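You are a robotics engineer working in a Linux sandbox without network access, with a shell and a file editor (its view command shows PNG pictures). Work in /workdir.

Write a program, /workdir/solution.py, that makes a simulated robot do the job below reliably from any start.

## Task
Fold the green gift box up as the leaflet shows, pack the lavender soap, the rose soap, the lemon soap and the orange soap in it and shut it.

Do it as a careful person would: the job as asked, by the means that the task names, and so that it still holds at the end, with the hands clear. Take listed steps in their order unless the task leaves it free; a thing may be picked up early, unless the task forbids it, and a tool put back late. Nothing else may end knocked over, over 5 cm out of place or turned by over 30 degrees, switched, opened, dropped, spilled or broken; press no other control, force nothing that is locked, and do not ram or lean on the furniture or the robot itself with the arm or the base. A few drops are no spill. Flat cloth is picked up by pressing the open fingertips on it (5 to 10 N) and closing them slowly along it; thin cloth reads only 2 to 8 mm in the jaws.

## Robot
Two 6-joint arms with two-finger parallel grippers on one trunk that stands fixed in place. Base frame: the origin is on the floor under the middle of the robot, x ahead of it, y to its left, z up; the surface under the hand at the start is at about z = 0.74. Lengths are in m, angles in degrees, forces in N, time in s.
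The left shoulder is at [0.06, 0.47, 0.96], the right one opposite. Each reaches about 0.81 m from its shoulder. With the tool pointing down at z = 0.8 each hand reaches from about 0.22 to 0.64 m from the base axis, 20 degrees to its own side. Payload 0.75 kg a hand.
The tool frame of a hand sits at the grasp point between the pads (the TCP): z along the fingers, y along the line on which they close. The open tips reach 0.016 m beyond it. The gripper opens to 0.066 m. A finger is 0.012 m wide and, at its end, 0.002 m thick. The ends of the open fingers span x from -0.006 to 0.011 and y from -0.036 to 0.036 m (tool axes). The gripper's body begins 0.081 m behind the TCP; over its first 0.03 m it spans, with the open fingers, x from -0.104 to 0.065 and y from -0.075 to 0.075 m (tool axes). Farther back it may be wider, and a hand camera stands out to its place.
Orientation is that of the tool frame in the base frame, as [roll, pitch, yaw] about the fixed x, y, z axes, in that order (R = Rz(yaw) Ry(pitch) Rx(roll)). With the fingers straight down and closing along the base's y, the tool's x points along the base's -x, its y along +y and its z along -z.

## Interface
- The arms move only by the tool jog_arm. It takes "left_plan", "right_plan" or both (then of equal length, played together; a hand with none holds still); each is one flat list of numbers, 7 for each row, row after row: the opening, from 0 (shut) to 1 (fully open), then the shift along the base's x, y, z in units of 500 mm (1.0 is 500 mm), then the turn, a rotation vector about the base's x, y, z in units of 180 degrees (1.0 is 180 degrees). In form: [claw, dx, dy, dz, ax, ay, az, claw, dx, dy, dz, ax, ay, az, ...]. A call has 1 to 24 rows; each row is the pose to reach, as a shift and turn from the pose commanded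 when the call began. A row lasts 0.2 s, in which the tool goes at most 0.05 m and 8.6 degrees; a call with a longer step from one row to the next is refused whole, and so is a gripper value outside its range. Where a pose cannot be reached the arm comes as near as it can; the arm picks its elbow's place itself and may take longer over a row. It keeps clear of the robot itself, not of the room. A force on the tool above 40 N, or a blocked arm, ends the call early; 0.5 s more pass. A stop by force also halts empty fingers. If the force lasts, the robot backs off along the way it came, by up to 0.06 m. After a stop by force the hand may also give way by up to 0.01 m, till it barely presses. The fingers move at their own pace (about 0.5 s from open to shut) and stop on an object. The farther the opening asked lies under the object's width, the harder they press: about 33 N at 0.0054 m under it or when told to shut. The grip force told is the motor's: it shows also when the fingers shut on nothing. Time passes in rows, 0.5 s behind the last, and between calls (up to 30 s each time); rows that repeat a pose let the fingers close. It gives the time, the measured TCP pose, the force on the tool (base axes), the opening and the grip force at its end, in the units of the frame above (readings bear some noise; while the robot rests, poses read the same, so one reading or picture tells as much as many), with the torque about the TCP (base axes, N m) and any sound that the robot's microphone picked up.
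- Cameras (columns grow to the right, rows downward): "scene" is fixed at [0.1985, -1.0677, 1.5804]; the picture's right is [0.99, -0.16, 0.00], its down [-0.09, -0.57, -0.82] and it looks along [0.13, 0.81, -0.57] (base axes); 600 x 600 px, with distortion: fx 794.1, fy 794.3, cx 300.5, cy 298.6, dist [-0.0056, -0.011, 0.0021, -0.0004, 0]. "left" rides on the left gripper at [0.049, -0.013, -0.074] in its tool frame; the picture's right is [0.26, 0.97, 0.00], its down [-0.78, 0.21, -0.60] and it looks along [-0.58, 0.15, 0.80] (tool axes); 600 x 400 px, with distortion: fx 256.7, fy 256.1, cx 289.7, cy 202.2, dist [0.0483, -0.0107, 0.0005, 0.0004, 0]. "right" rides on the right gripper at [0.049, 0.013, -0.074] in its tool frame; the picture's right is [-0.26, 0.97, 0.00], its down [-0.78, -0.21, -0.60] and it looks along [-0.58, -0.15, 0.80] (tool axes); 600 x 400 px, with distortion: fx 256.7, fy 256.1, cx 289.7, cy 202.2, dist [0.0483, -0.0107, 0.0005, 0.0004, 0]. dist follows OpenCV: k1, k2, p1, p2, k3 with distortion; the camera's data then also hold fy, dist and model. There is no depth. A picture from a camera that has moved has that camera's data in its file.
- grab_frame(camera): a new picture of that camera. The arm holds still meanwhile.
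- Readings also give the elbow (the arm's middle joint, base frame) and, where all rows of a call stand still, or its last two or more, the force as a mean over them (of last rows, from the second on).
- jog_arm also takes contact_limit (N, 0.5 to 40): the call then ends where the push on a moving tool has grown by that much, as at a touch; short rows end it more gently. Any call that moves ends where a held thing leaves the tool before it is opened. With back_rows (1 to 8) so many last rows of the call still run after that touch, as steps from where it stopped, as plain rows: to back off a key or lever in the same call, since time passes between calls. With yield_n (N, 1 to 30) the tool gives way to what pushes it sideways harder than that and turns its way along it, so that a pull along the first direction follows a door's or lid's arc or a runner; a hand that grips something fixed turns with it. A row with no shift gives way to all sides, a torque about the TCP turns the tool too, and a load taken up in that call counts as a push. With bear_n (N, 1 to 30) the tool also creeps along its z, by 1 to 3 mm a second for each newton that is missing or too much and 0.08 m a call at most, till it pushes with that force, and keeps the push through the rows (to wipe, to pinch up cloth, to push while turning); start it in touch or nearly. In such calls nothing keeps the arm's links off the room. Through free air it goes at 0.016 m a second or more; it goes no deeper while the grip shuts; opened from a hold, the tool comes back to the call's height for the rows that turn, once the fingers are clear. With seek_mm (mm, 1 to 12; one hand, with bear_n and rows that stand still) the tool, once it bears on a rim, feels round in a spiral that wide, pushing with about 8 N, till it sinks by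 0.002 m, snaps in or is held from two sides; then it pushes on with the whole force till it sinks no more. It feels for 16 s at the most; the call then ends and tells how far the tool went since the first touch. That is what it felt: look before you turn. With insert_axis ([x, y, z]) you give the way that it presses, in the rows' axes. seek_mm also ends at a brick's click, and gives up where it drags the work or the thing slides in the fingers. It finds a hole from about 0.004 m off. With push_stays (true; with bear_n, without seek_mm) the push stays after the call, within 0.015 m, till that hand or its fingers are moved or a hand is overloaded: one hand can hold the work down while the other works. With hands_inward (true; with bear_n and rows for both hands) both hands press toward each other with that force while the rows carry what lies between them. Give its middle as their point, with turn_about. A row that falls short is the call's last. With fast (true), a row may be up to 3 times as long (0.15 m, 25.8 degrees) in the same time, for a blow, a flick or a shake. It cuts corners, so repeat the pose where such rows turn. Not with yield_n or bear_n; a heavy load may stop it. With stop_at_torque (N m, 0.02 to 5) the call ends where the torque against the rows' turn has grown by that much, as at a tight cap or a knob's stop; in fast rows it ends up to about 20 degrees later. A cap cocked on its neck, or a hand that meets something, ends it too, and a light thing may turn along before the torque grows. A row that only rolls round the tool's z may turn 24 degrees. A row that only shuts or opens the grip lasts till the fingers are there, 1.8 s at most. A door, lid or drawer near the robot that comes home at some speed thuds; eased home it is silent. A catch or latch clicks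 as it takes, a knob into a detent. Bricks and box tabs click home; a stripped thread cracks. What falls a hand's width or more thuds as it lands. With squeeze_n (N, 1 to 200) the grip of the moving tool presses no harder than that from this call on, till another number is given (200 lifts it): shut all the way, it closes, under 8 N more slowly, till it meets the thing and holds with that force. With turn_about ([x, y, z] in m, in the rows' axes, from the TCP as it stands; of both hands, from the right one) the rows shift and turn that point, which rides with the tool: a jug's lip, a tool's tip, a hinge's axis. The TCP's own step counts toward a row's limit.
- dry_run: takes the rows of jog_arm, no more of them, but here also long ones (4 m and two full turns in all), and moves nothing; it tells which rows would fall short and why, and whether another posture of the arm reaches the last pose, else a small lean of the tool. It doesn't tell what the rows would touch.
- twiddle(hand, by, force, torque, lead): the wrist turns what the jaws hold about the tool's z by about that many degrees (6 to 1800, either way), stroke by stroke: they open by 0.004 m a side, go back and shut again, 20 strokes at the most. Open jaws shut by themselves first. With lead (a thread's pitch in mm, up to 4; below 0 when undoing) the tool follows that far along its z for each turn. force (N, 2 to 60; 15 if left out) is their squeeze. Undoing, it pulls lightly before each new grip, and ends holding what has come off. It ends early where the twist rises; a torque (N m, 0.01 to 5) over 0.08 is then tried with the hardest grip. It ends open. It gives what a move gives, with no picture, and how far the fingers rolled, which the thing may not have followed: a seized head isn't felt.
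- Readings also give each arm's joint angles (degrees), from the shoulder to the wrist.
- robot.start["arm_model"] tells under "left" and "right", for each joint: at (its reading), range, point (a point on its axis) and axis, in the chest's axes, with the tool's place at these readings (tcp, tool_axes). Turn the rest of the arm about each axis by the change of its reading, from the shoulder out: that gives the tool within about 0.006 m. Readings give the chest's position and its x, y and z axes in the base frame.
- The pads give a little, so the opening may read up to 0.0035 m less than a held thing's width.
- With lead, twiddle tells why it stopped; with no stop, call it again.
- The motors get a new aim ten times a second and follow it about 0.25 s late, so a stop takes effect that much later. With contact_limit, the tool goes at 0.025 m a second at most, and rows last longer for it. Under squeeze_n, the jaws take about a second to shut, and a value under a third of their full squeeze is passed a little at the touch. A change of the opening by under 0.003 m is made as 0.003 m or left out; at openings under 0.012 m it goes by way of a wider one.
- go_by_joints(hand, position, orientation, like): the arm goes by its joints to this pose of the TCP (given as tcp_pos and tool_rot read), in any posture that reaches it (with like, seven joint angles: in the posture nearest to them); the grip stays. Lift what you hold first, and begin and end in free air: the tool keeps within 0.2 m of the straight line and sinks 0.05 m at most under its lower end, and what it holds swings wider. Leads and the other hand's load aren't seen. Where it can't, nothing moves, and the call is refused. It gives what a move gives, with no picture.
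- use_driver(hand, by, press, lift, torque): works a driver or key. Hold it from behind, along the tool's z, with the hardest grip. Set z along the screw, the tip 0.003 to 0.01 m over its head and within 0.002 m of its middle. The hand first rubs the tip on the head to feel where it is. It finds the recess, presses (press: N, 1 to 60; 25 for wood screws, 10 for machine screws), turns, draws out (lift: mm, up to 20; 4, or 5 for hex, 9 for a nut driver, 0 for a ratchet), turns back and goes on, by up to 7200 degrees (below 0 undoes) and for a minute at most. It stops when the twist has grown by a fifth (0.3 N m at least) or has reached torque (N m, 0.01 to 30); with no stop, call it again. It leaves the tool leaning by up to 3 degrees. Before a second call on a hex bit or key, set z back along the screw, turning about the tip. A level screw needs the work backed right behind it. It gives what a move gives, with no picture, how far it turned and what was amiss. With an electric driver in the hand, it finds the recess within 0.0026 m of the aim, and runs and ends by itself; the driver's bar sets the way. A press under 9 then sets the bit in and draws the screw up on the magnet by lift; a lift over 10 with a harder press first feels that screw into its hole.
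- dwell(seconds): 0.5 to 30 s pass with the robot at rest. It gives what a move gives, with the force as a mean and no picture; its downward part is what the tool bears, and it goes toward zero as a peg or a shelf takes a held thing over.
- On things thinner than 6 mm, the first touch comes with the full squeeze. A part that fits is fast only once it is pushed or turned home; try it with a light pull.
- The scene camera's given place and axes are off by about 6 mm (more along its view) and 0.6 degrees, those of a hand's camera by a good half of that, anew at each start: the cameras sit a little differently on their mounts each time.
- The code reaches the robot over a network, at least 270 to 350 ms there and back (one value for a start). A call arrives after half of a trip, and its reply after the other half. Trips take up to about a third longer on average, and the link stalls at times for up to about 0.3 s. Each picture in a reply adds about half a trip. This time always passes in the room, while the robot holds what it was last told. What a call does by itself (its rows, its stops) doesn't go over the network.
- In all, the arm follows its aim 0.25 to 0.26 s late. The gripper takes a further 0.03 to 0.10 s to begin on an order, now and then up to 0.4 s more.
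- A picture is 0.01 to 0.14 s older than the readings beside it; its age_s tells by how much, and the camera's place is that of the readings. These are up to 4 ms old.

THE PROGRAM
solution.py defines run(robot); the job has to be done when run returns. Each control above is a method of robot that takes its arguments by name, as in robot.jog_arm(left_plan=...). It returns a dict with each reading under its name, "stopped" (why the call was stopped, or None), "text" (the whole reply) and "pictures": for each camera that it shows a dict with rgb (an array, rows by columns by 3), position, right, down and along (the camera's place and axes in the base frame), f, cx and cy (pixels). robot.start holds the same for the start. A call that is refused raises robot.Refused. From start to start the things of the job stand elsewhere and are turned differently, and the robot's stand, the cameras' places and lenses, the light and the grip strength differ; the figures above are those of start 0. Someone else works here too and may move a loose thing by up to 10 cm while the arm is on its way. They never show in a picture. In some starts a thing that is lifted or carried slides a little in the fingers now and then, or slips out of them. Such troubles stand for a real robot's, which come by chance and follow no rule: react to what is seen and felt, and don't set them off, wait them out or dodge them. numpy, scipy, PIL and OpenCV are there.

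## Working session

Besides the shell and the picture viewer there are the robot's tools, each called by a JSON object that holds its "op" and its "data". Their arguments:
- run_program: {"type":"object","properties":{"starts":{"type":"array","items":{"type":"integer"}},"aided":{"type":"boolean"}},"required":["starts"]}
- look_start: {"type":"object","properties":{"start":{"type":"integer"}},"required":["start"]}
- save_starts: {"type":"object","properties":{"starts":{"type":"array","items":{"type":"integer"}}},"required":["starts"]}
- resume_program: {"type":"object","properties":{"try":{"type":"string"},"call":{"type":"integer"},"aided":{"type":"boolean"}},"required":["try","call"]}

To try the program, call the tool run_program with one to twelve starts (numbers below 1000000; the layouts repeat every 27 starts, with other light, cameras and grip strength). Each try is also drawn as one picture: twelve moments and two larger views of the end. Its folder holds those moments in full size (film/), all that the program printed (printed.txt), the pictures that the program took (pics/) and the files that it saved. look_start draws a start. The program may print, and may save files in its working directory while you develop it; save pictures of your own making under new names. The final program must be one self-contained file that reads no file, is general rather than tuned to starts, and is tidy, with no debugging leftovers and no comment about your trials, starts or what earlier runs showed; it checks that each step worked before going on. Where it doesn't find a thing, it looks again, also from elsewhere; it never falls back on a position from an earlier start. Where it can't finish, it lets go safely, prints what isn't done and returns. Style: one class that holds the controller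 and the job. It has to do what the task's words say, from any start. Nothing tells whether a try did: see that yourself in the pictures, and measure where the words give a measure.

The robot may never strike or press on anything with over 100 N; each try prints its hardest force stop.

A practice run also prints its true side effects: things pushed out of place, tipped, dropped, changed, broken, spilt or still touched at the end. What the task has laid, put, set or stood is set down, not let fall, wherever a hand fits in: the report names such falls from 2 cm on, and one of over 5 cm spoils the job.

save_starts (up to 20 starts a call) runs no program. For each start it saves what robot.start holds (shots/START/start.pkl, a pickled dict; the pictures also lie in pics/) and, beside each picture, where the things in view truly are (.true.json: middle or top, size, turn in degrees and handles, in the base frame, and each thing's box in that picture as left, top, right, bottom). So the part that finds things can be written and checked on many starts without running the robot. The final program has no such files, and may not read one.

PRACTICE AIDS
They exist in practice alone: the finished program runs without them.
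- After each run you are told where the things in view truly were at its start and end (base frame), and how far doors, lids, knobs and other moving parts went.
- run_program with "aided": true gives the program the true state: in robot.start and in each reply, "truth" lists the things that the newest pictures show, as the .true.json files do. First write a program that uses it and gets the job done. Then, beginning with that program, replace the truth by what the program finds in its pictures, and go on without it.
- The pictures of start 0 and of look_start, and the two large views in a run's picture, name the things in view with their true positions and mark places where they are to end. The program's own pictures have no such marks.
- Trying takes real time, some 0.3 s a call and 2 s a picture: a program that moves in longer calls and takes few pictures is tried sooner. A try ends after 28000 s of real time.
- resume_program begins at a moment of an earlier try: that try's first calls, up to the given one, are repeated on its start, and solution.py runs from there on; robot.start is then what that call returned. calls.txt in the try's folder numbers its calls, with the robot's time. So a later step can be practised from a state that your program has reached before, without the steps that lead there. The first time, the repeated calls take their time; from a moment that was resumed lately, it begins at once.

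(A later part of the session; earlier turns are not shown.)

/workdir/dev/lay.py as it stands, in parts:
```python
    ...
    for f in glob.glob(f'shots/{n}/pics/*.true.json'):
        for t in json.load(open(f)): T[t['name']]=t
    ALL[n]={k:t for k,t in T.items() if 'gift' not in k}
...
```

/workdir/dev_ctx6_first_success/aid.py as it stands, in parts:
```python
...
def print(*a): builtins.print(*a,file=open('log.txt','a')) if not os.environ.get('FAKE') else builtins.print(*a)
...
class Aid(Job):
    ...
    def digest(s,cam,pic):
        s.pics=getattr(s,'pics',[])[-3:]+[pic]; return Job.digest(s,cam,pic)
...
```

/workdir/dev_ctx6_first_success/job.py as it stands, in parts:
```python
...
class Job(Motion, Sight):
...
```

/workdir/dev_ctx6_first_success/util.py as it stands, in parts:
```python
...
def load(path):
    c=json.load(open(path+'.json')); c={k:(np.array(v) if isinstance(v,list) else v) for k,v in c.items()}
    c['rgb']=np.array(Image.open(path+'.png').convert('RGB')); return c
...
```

View /workdir/dev/v.png

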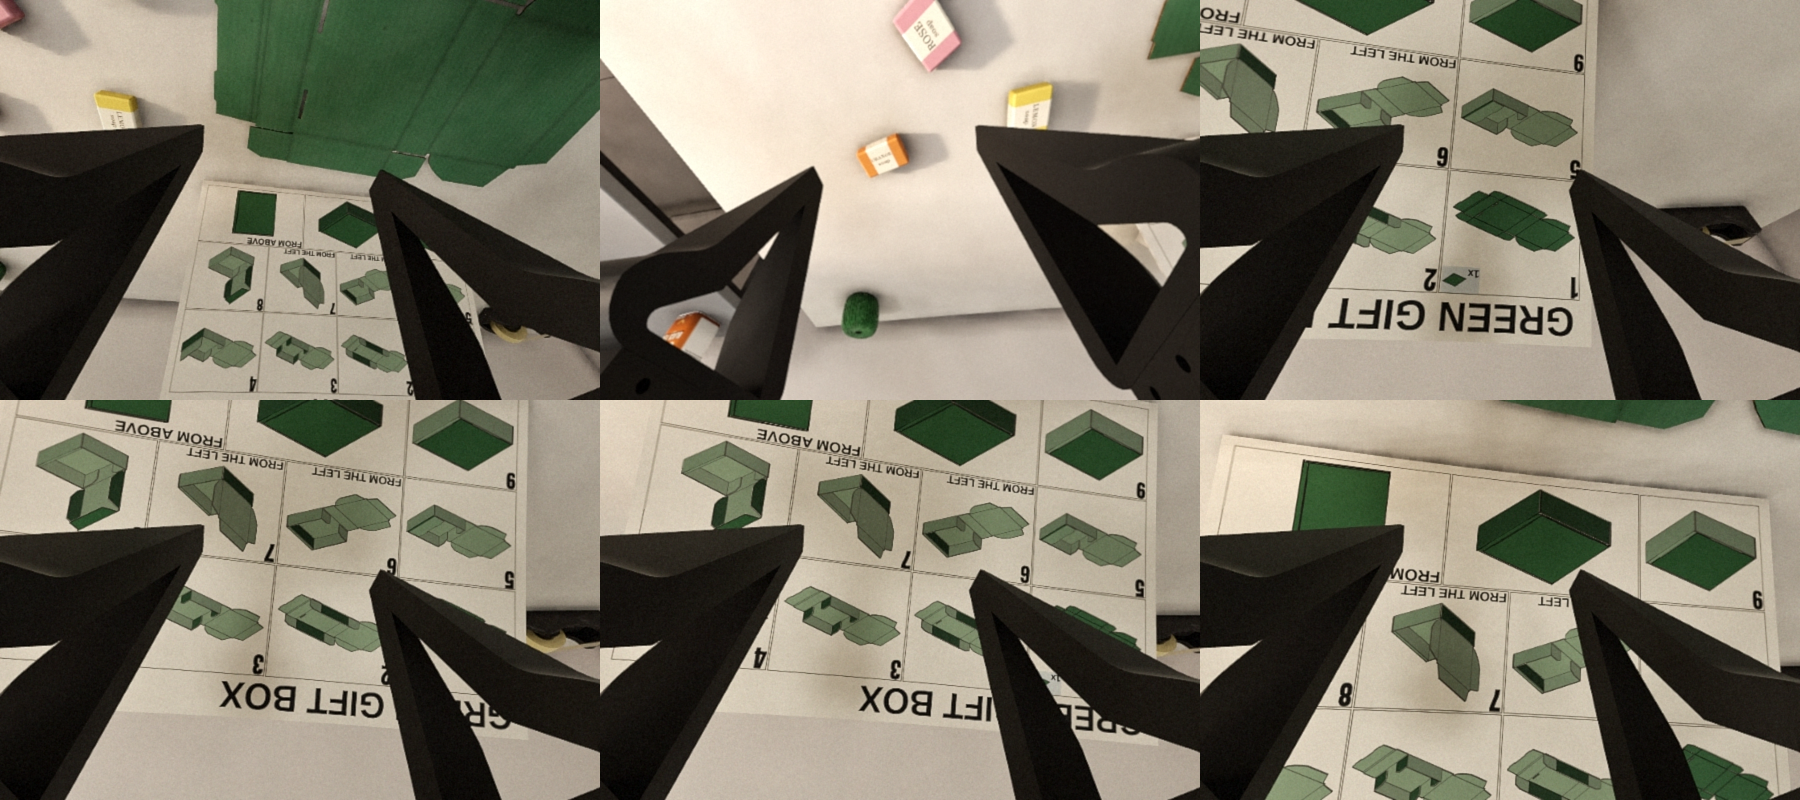

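```bash
cd /workdir; sed -i "s/for t in json.load(open(f)): T/for t in json.load(open(f))['things']: T/" dev/lay.py; python3 dev/lay.py; head -c 200 dev/true_pose.json
```

```text
{'leaflet', 'rose soap', 'lavender soap', 'orange soap', 'lemon soap'}
[(18, 3)]
[[0.37808321974373, 0.0814104046319079, 3.9936427608634615], [0.327109506862644, 0.1725160327999394, 20.393093865060333], [0.42162819371291527, 0.19701048044763844, 19.34650257404556], [0.366602745079
```

View /workdir/dev/v.png

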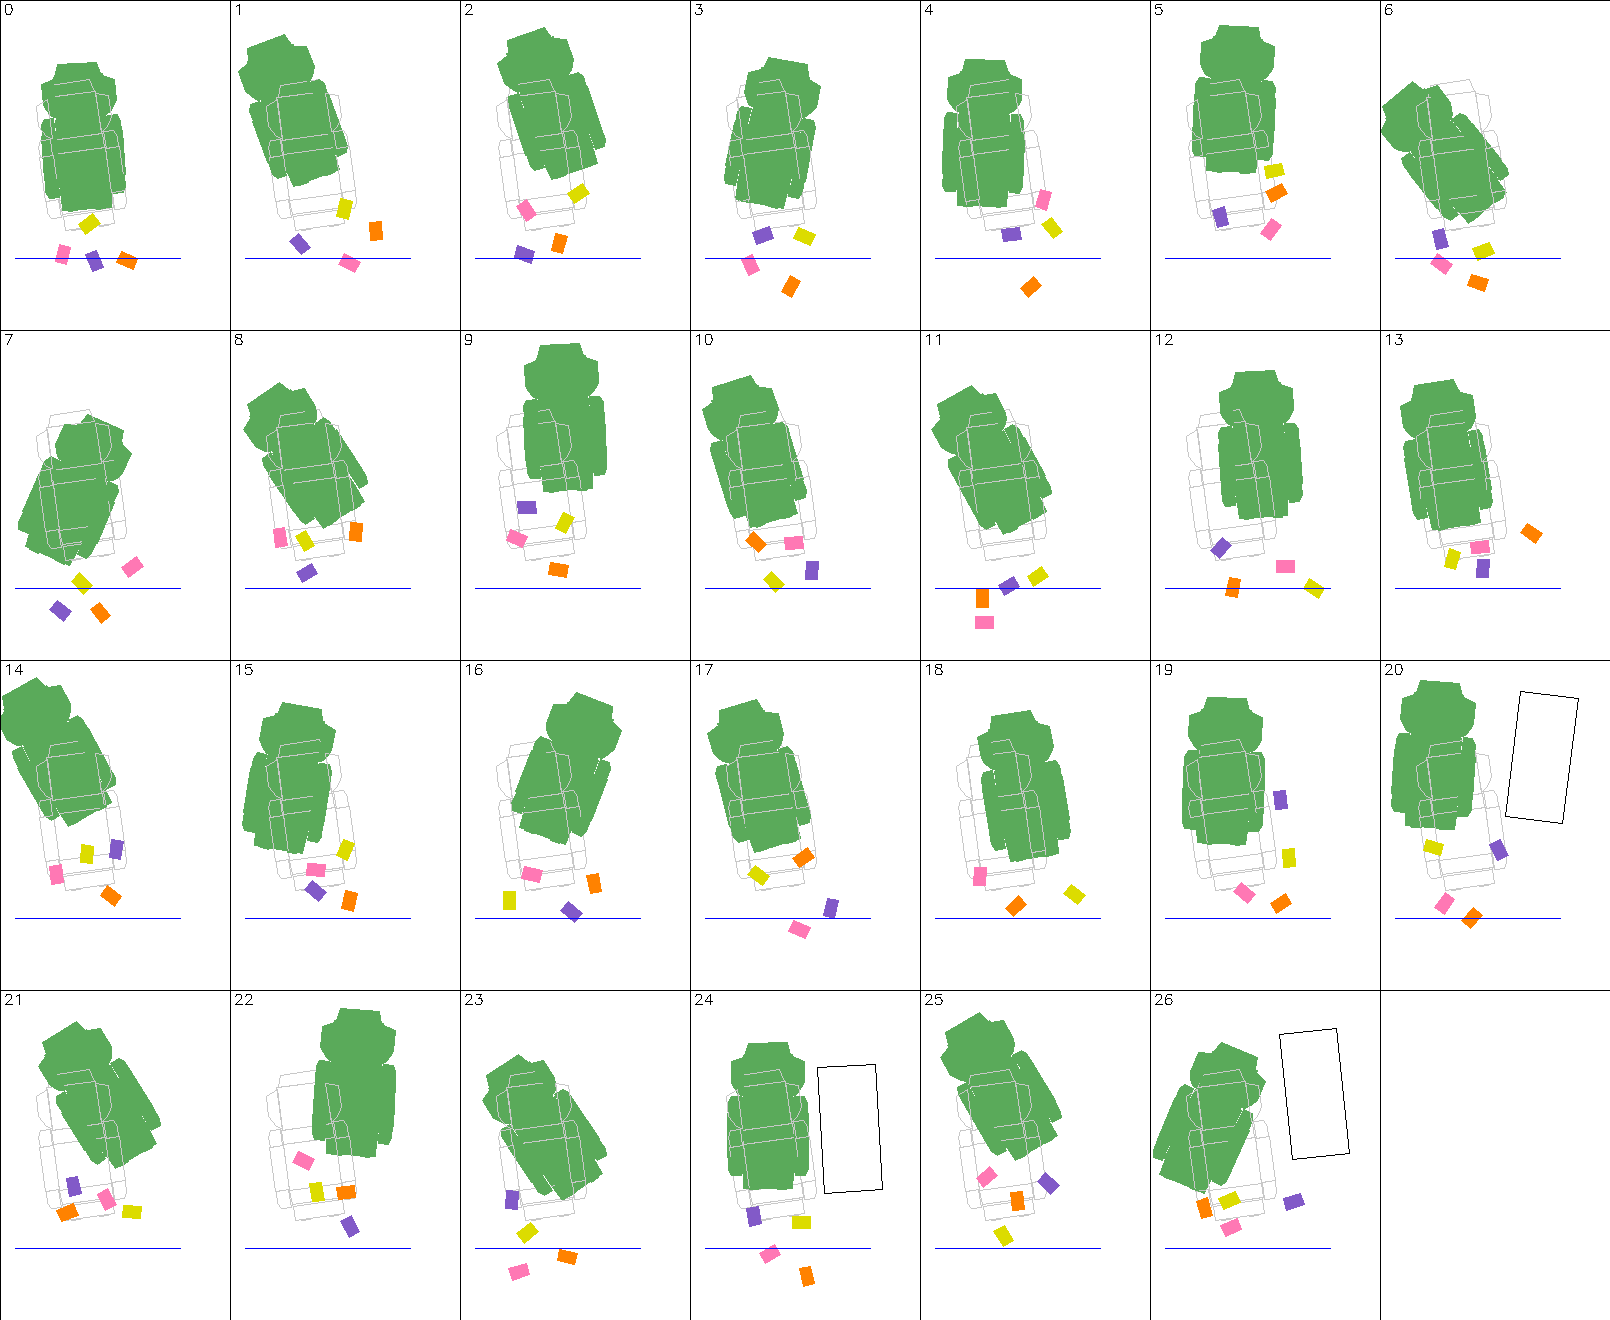

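```bash
cd /workdir; cat > dev/s2.py <<'E'
import os,sys,types,json; os.environ['FAKE']='1'
for f in ('motion','geo','see','job','aid'): exec(open(f'dev/{f}.py').read())
np.set_printoptions(precision=2)
import collections; D=collections.defaultdict(list); tiles=[]
for n in range(27):
    st=pickle.load(open(f'shots/{n}/start.pkl','rb')); s=Job(types.SimpleNamespace(start=st))
    for cam in ('right','left','scene'):
        v=s.digest(cam,st['pictures'][cam])
        for t in json.load(open(f'shots/{n}/pics/000_{cam}.true.json'))['things']:
            if 'soap' not in t['name']: continue
            l,tp,r,b=t['box'] if 'box' in t else t['box_px']
            T=v['tint'][max(tp,0):b,max(l,0):r].reshape(-1,3); L=v['light'][max(tp,0):b,max(l,0):r].ravel()
            m=(np.abs(T).max(1)>.2)&~((T[:,0]<-.3)&(T[:,2]<-.1))&(st['pictures'][cam]['rgb'][max(tp,0):b,max(l,0):r].max(2).ravel()>70)
            if m.sum()>150: D[t['name']].append(np.median(T[m],0)[[0,2]])
            if cam=='right' and len(tiles)<24 and r-l>45 and n%2==0:
                c=st['pictures'][cam]['rgb'][max(0,(tp+b)//2-45):,max(0,(l+r)//2-45):][:90,:90]
                if c.shape[:2]==(90,90): tiles.append(cv2.resize(c,(180,180),interpolation=cv2.INTER_CUBIC))
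for k,a in D.items(): a=np.array(a); print(k,len(a),a.mean(0),a.min(0),a.max(0),'ang',np.percentile(np.degrees(np.arctan2(a[:,1],a[:,0])),[0,50,100]))
tiles=tiles[:len(tiles)//8*8]; cv2.imwrite('dev/v.png',np.vstack([np.hstack(tiles[i:i+8]) for i in range(0,len(tiles),8)])[...,::-1])
E
python3 dev/s2.py
```

```text
Traceback (most recent call last):
  File "/workdir/dev/s2.py", line 11, in <module>
    l,tp,r,b=t['box'] if 'box' in t else t['box_px']
                                         ~^^^^^^^^^^
KeyError: 'box_px'
```

```bash
cd /workdir; ls; ls dev; wc -l dev/*.py solution.py; cat dev/build.sh
```

```text
dev
dev_ctx6_first_success
pics
runs
shots
solution.py
start0
P.npy
a1.py
a2.py
a3.py
aid.py
ba.py
base.py
build.sh
cal.json
cal.py
check.py
e1.py
e2.py
e3.py
e4.py
fake.py
flat.py
geo.py
half.json
id.py
id2.py
job.py
k.py
k2.py
kin.py
last.sh
lay.py
m0.png
m1.png
m2.png
mont.py
motion.py
o1.py
opt.py
ov.py
q1.py
q2.py
q3.py
s1.py
s2.py
see.py
sum.py
t1.py
true_pose.json
util.py
v.png
v2.png
x.py
x1.py
xb.py
    11 dev/a1.py
    27 dev/a2.py
    22 dev/a3.py
    62 dev/aid.py
    27 dev/ba.py
    27 dev/base.py
    17 dev/cal.py
    41 dev/check.py
    18 dev/e1.py
    25 dev/e2.py
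    22 dev/e3.py
    18 dev/e4.py
    35 dev/fake.py
    67 dev/flat.py
    70 dev/geo.py
    17 dev/id.py
    15 dev/id2.py
   507 dev/job.py
    12 dev/k.py
    19 dev/k2.py
    25 dev/kin.py
    23 dev/lay.py
    12 dev/mont.py
   196 dev/motion.py
     5 dev/o1.py
    35 dev/opt.py
    26 dev/ov.py
    19 dev/q1.py
    12 dev/q2.py
    33 dev/q3.py
    28 dev/s1.py
    19 dev/s2.py
   189 dev/see.py
     9 dev/sum.py
    19 dev/t1.py
    15 dev/util.py
    29 dev/x.py
    31 dev/x1.py
    22 dev/xb.py
  1025 solution.py
  2831 total
cd /workdir; (cat dev/motion.py dev/geo.py dev/see.py dev/job.py dev/aid.py; echo "LAST=${1:-99}") > solution.py
```

```bash
cd /workdir; cat dev/motion.py dev/geo.py
```

```text
import re

import cv2
import numpy as np
from scipy import ndimage
from scipy.linalg import block_diag
from scipy.spatial import cKDTree
from scipy.spatial.transform import Rotation

HANDS = ("left", "right")
JOINTS = [0, 1, 3, 4, 5, 6]
TABLE = 740.0
OPEN = 66.0
STIFFNESS = np.array([3, 2.8, 6.5, 1.0, 0.9, 0.2])
DOWN = np.diag([-1.0, 1.0, -1.0])


def rot(vector):
    """Rotation matrix of a rotation vector in radians."""
    return cv2.Rodrigues(np.asarray(vector, float))[0]


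def log(matrix):
    """Rotation vector, in radians, of a rotation matrix."""
    return Rotation.from_matrix(matrix).as_rotvec()


def yawed(degrees):
    return rot([0, 0, np.radians(degrees)])


class Stopped(RuntimeError):
    pass


class Motion:
    def __init__(self, robot):
        self.robot = robot
        self.reading = robot.start
        self.chain, self.aim, self.bias, self.push = {}, {}, {}, {}
        self.opening, self.goal, self.force, self.strain = {}, {}, {}, {}
        for hand in HANDS:
            model = robot.start["arm_model"][hand]
            chest = np.array([0, 0, 960.0])
            axes = np.array(model["axis"])[JOINTS]
            self.chain[hand] = dict(
                zero=np.radians(np.array(model["at"])[JOINTS]),
                points=np.array(model["point"])[JOINTS] * 1000 + chest,
                axes=axes / np.linalg.norm(axes, axis=1)[:, None],
                tcp=np.array(model["tcp"]) * 1000 + chest,
                frame=rot(log(np.array(model["tool_axes"]).T)),
                limits=np.radians(np.array(model["range"])[JOINTS]))
            self.bias[hand] = np.zeros(6)
            self.force[hand], self.strain[hand] = np.zeros(3), np.zeros(6)
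            self.aim[hand] = self.joints(hand)
            self.goal[hand] = self.joints(hand)
            self.push[hand] = np.zeros(6)
            self.opening[hand] = robot.start[hand + "_width"] * 1000
        self.state, self.doubt, self.angles = np.zeros(len(SPREAD)), np.diag(SPREAD ** 2), {}
        self.locked = set()

    @property
    def box(self):
        return self.state[BOX]

    def offset(self, hand):
        return np.radians(self.state[OFFSET[hand]])

    # ---- kinematics
    def forward(self, hand, q):
        """TCP, tool axes and Jacobian of an arm at the joint angles q."""
        chain = self.chain[hand]
        frame, shift, axes, points = np.eye(3), np.zeros(3), [], []
        for axis, point, angle in zip(chain["axes"], chain["points"], q - chain["zero"]):
            axes.append(frame @ axis)
            points.append(frame @ point + shift)
            turn = rot(axis * angle)
            shift = shift + frame @ (point - turn @ point)
            frame = frame @ turn
        tcp = frame @ chain["tcp"] + shift
        axes = np.array(axes)
        return tcp, frame @ chain["frame"], np.vstack([np.cross(axes, tcp - points).T, axes.T])

    def inverse(self, hand, tcp, frame, q):
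        """Joint angles near q that give a pose, or None."""
        limits = self.chain[hand]["limits"]
        weight = np.array([1, 1, 1, 200, 200, 200.0])
        for _ in range(40):
            at, axes, jacobian = self.forward(hand, q)
            error = np.r_[tcp - at, log(frame @ axes.T)] * weight
            if np.abs(error).max() < 0.01:
                return q
            jacobian = jacobian * weight[:, None]
            step = np.linalg.solve(jacobian.T @ jacobian + np.eye(6), jacobian.T @ error)
            q = np.clip(q + step * min(1, 0.3 / np.abs(step).max()), *limits.T)
        return None

    def joints(self, hand):
        return np.radians(np.array(self.reading[hand + "_joint angles"])[JOINTS])

    def tool(self, hand):
        """Where a hand truly is: TCP and axes."""
        return self.forward(hand, self.joints(hand) + self.offset(hand))[:2]

    def target(self, hand):
        return self.forward(hand, self.goal[hand] + self.offset(hand))[:2]

    def trace(self, hand, way, pace):
        """Joint readings and openings, row by row, along straight legs through the given poses."""
        q, opening, rows = self.goal[hand] + self.offset(hand), self.opening[hand], []
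        tcp, frame, _ = self.forward(hand, q)
        for to, axes, width in way:
            turn = log(axes @ frame.T)
            count = int(np.ceil(max(np.linalg.norm(to - tcp) / pace, np.degrees(np.linalg.norm(turn)) / min(6, pace / 3), 1e-3)))
            for k in np.arange(1, count + 1) / count:
                q = self.inverse(hand, tcp + k * (to - tcp), rot(k * turn) @ frame, q)
                if q is None:
                    raise RuntimeError(f"the {hand} hand does not reach {to.round()}")
                rows.append((q - self.offset(hand), opening + k * (width - opening)))
            tcp, frame, opening = to, axes, width
        return rows

    def move(self, ways, pace=22.0, free=True, forces={}, **options):
        """Takes the hands through poses, while what their fingertips push with changes to the given forces."""
        plans = {hand: [(self.goal[hand], self.opening[hand])] for hand in forces}
        plans.update({hand: self.trace(hand, way, pace) for hand, way in ways.items()})
        change = {hand: forces.get(hand, self.force[hand]) - self.force[hand] for hand in plans}
        count = max(max(len(plans[hand]), int(np.linalg.norm(change[hand]) / 4) + 1) for hand in plans)
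        steps = []
        last = {hand: (self.aim[hand], self.opening[hand]) for hand in plans}
        for k in range(count):
            step = {hand: self.lead(hand, *rows[min(k, len(rows) - 1)], self.force[hand] + change[hand] / count)
                    for hand, rows in plans.items()}
            parts = 1
            for hand in plans:
                (a, axes, _), (b, turned, _) = self.forward(hand, last[hand][0]), self.forward(hand, step[hand][0])
                parts = max(parts, np.linalg.norm(b - a) / 45, np.degrees(np.linalg.norm(log(turned @ axes.T))) / 7.5)
            parts = int(np.ceil(parts))
            for share in np.arange(1, parts + 1) / parts:
                steps.append({hand: [a + share * (b - a) for a, b in zip(last[hand], step[hand])] for hand in plans})
            last = step
        try:
            for first in range(0, len(steps), 24):
                self.play(steps[first:first + 24], options)
        except Stopped:
            for hand in plans:
                self.goal[hand], self.push[hand] = self.joints(hand), np.zeros(6)
            raise
        for hand in plans:
            if (free is True or free == hand) and not self.force[hand].any():
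                self.learn(hand)

    def lead(self, hand, goal, opening, force):
        """The aim that takes the soft joints to a goal against the arm's weight, their friction and a force."""
        _, axes, jacobian = self.forward(hand, goal)
        lever = (np.cross(jacobian[3:].T, 130 * axes[:, 2])[:, 2] - jacobian[2]) / 1000
        torque = (jacobian[:3].T + np.cross(jacobian[3:].T, 16 * axes[:, 2])) @ force / 1000
        sag = np.array([0, -0.2, 0.35, -0.03, 0.03, 0]) + lever * [0, 3.4, 0, 6.3, 4, 0]
        band = np.array([0.18, 0.33 + 1.9 * abs(lever[1] - torque[1] / 25), 0.45, 0.17, 0.26, 0.17])
        band *= 1 + 0.02 * np.linalg.norm(force)
        strain = torque / STIFFNESS
        step = np.degrees(goal - self.goal[hand]) + strain - self.strain[hand]
        self.push[hand] = np.clip(self.push[hand] + step / 0.15, -1, 1)
        self.goal[hand], self.opening[hand], self.force[hand], self.strain[hand] = goal, opening, force, strain
        return goal - self.bias[hand] + np.radians(strain - sag + band * self.push[hand]), opening

    def anchor(self, hand, tcp, frame):
        """Goes to a pose by the joints; the commanded pose is exactly known from then on."""
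        angles = Rotation.from_matrix(frame).as_euler("xyz", degrees=True)
        self.reading = self.robot.go_by_joints(hand=hand, position=(tcp / 1000).tolist(), orientation=angles.tolist())
        self.aim[hand] = self.inverse(hand, tcp, frame, self.joints(hand))
        self.goal[hand], self.push[hand] = self.joints(hand), np.zeros(6)

    def play(self, steps, options):
        arguments = {}
        for hand in steps[0]:
            tcp, frame, _ = self.forward(hand, self.aim[hand])
            flat = []
            for step in steps:
                self.aim[hand], opening = step[hand]
                to, axes, _ = self.forward(hand, self.aim[hand])
                flat += [min(max(opening / OPEN, 0), 1), *((to - tcp) / 500), *(log(axes @ frame.T) / np.pi)]
            arguments[hand + "_plan"] = [float(v) for v in flat]
        self.reading = self.robot.jog_arm(**arguments, **options)
        why = self.reading["stopped"]
        if not why and "short" not in self.reading["text"]:
            return
        print("STOP", (why or "")[:150], [l[:200] for l in self.reading["text"].split("\n") if "short" in l])
        row = int(re.search(r"row (\d+)", why).group(1)) if why and re.search(r"row \d+", why) else len(steps)
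        for hand in steps[0]:
            self.aim[hand] = self.joints(hand) if not why or hand in why else steps[row - 1][hand][0]
        self.adrift = True
        raise Stopped(why or "a row fell short")

    def learn(self, hand):
        self.bias[hand] += 0.2 * (self.joints(hand) - self.goal[hand]) * (np.abs(self.push[hand]) == 1)


def mirrored(half):
    return half + [(-u, v) for u, v in half[::-1]]


def make_panels():
    """The blank, in mm about the middle of its base: parent, hinge point, way out from it, outline."""
    panels = {
        "base": (None, None, None, mirrored([(86.5, -76.5), (86.5, 76.5)])),
        "front wall": ("base", (0, -76.5), (0, -1), mirrored([(86.5, -124.75), (86.5, -76.5)])),
        "wall top": ("front wall", (0, -124.75), (0, -1), mirrored([(84, -131.5), (84.3, -124.75)])),
        "inner wall": ("wall top", (0, -131.5), (0, -1), mirrored([(81.2, -178), (84, -131.5)])),
        "back wall": ("base", (0, 76.5), (0, 1), mirrored([(86, 76.5), (86, 124.75)])),
        "lid": ("back wall", (0, 124.75), (0, 1), mirrored([(82.5, 124.75), (82, 267.7)])),
        "lid flap": ("lid", (0, 267.7), (0, 1), mirrored([(76.5, 267.7), (65.2, 307.4)]))}
    for name, sign in (("left", -1), ("right", 1)):
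        for part, parent, hinge, way, outline in (
                ("side", "base", (86.5, 0), (1, 0), [(86.5, -73.2), (135, -73.2), (135, 73.2), (86.5, 73.2)]),
                ("front ear", name + " side", (111, -73.2), (0, -1),
                 [(89.5, -73.2), (89.5, -133.4), (123.2, -133.5), (133.2, -113.2), (133, -73.2)]),
                ("back ear", name + " side", (111, 73.2), (0, 1),
                 [(89.5, 73.2), (132.7, 73.2), (132.8, 109.1), (122.6, 129.2), (89.5, 129.3)]),
                ("tab", "inner wall", (47, -178), (0, -1), [(29, -178), (32, -181), (62, -181), (65, -178)]),
                ("lid wing", "lid", (82, 205), (1, 0),
                 [(82, 131.9), (90.3, 133.6), (100.9, 141.1), (112.5, 157.3), (121.8, 175.5), (121.6, 245.8), (82, 260.9)])):
            hinge, way, *outline = [(sign * u, v) for u, v in [hinge, way] + outline[::sign]]
            panels[f"{name} {part}"] = (parent, hinge, way, outline)
    return panels


PANELS = make_panels()


def folded(angles):
    """Turn and shift of each panel's middle plane in the box's frame, for the given crease angles."""
    places = {"base": (np.eye(3), np.array([0, 0, 1.5]))}
    for name, (parent, hinge, way, _) in PANELS.items():
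        if parent:
            frame, shift = places[parent]
            turn = rot(np.array([way[1], -way[0], 0]) * np.radians(angles.get(name, 0)))
            pivot = np.array([*hinge, 0])
            places[name] = (frame @ turn, shift + frame @ (pivot - turn @ pivot))
    return places


def make_slabs():
    """For each panel: the planes that bound it, points along its edges with their directions, and the same for the
    middles of its cut faces."""
    slabs = {}
    for name, (*_, outline) in PANELS.items():
        corners = np.c_[outline, np.zeros(len(outline))]
        sides = np.roll(corners, -1, 0) - corners
        lengths = np.linalg.norm(sides, axis=1)
        normals = np.cross(sides / lengths[:, None], [0, 0, 1])
        normals *= np.sign(np.sum(normals * (corners - corners.mean(0)), 1))[:, None]
        planes = np.vstack([np.c_[normals, np.sum(normals * corners, 1)], [0, 0, 1, 1.5], [0, 0, -1, 1.5]])
        rim = [(*(corner + side * share + [0, 0, face]), *(side / length))
               for corner, side, length in zip(corners, sides, lengths) for face in (-1.5, 1.5)
               for share in (np.arange(int(length / 3) + 1) + 0.5) / (int(length / 3) + 1)]
        rim = np.array(rim)
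        cuts = rim[rim[:, 2] > 0] * [1, 1, 0, 1, 1, 1]
        for other, (parent, hinge, way, _) in PANELS.items():
            if parent and name in (other, parent):
                cuts = cuts[np.abs((cuts[:, :2] - hinge) @ way) > 0.1]
        slabs[name] = planes, rim, cuts
    return slabs


SLABS = make_slabs()
```

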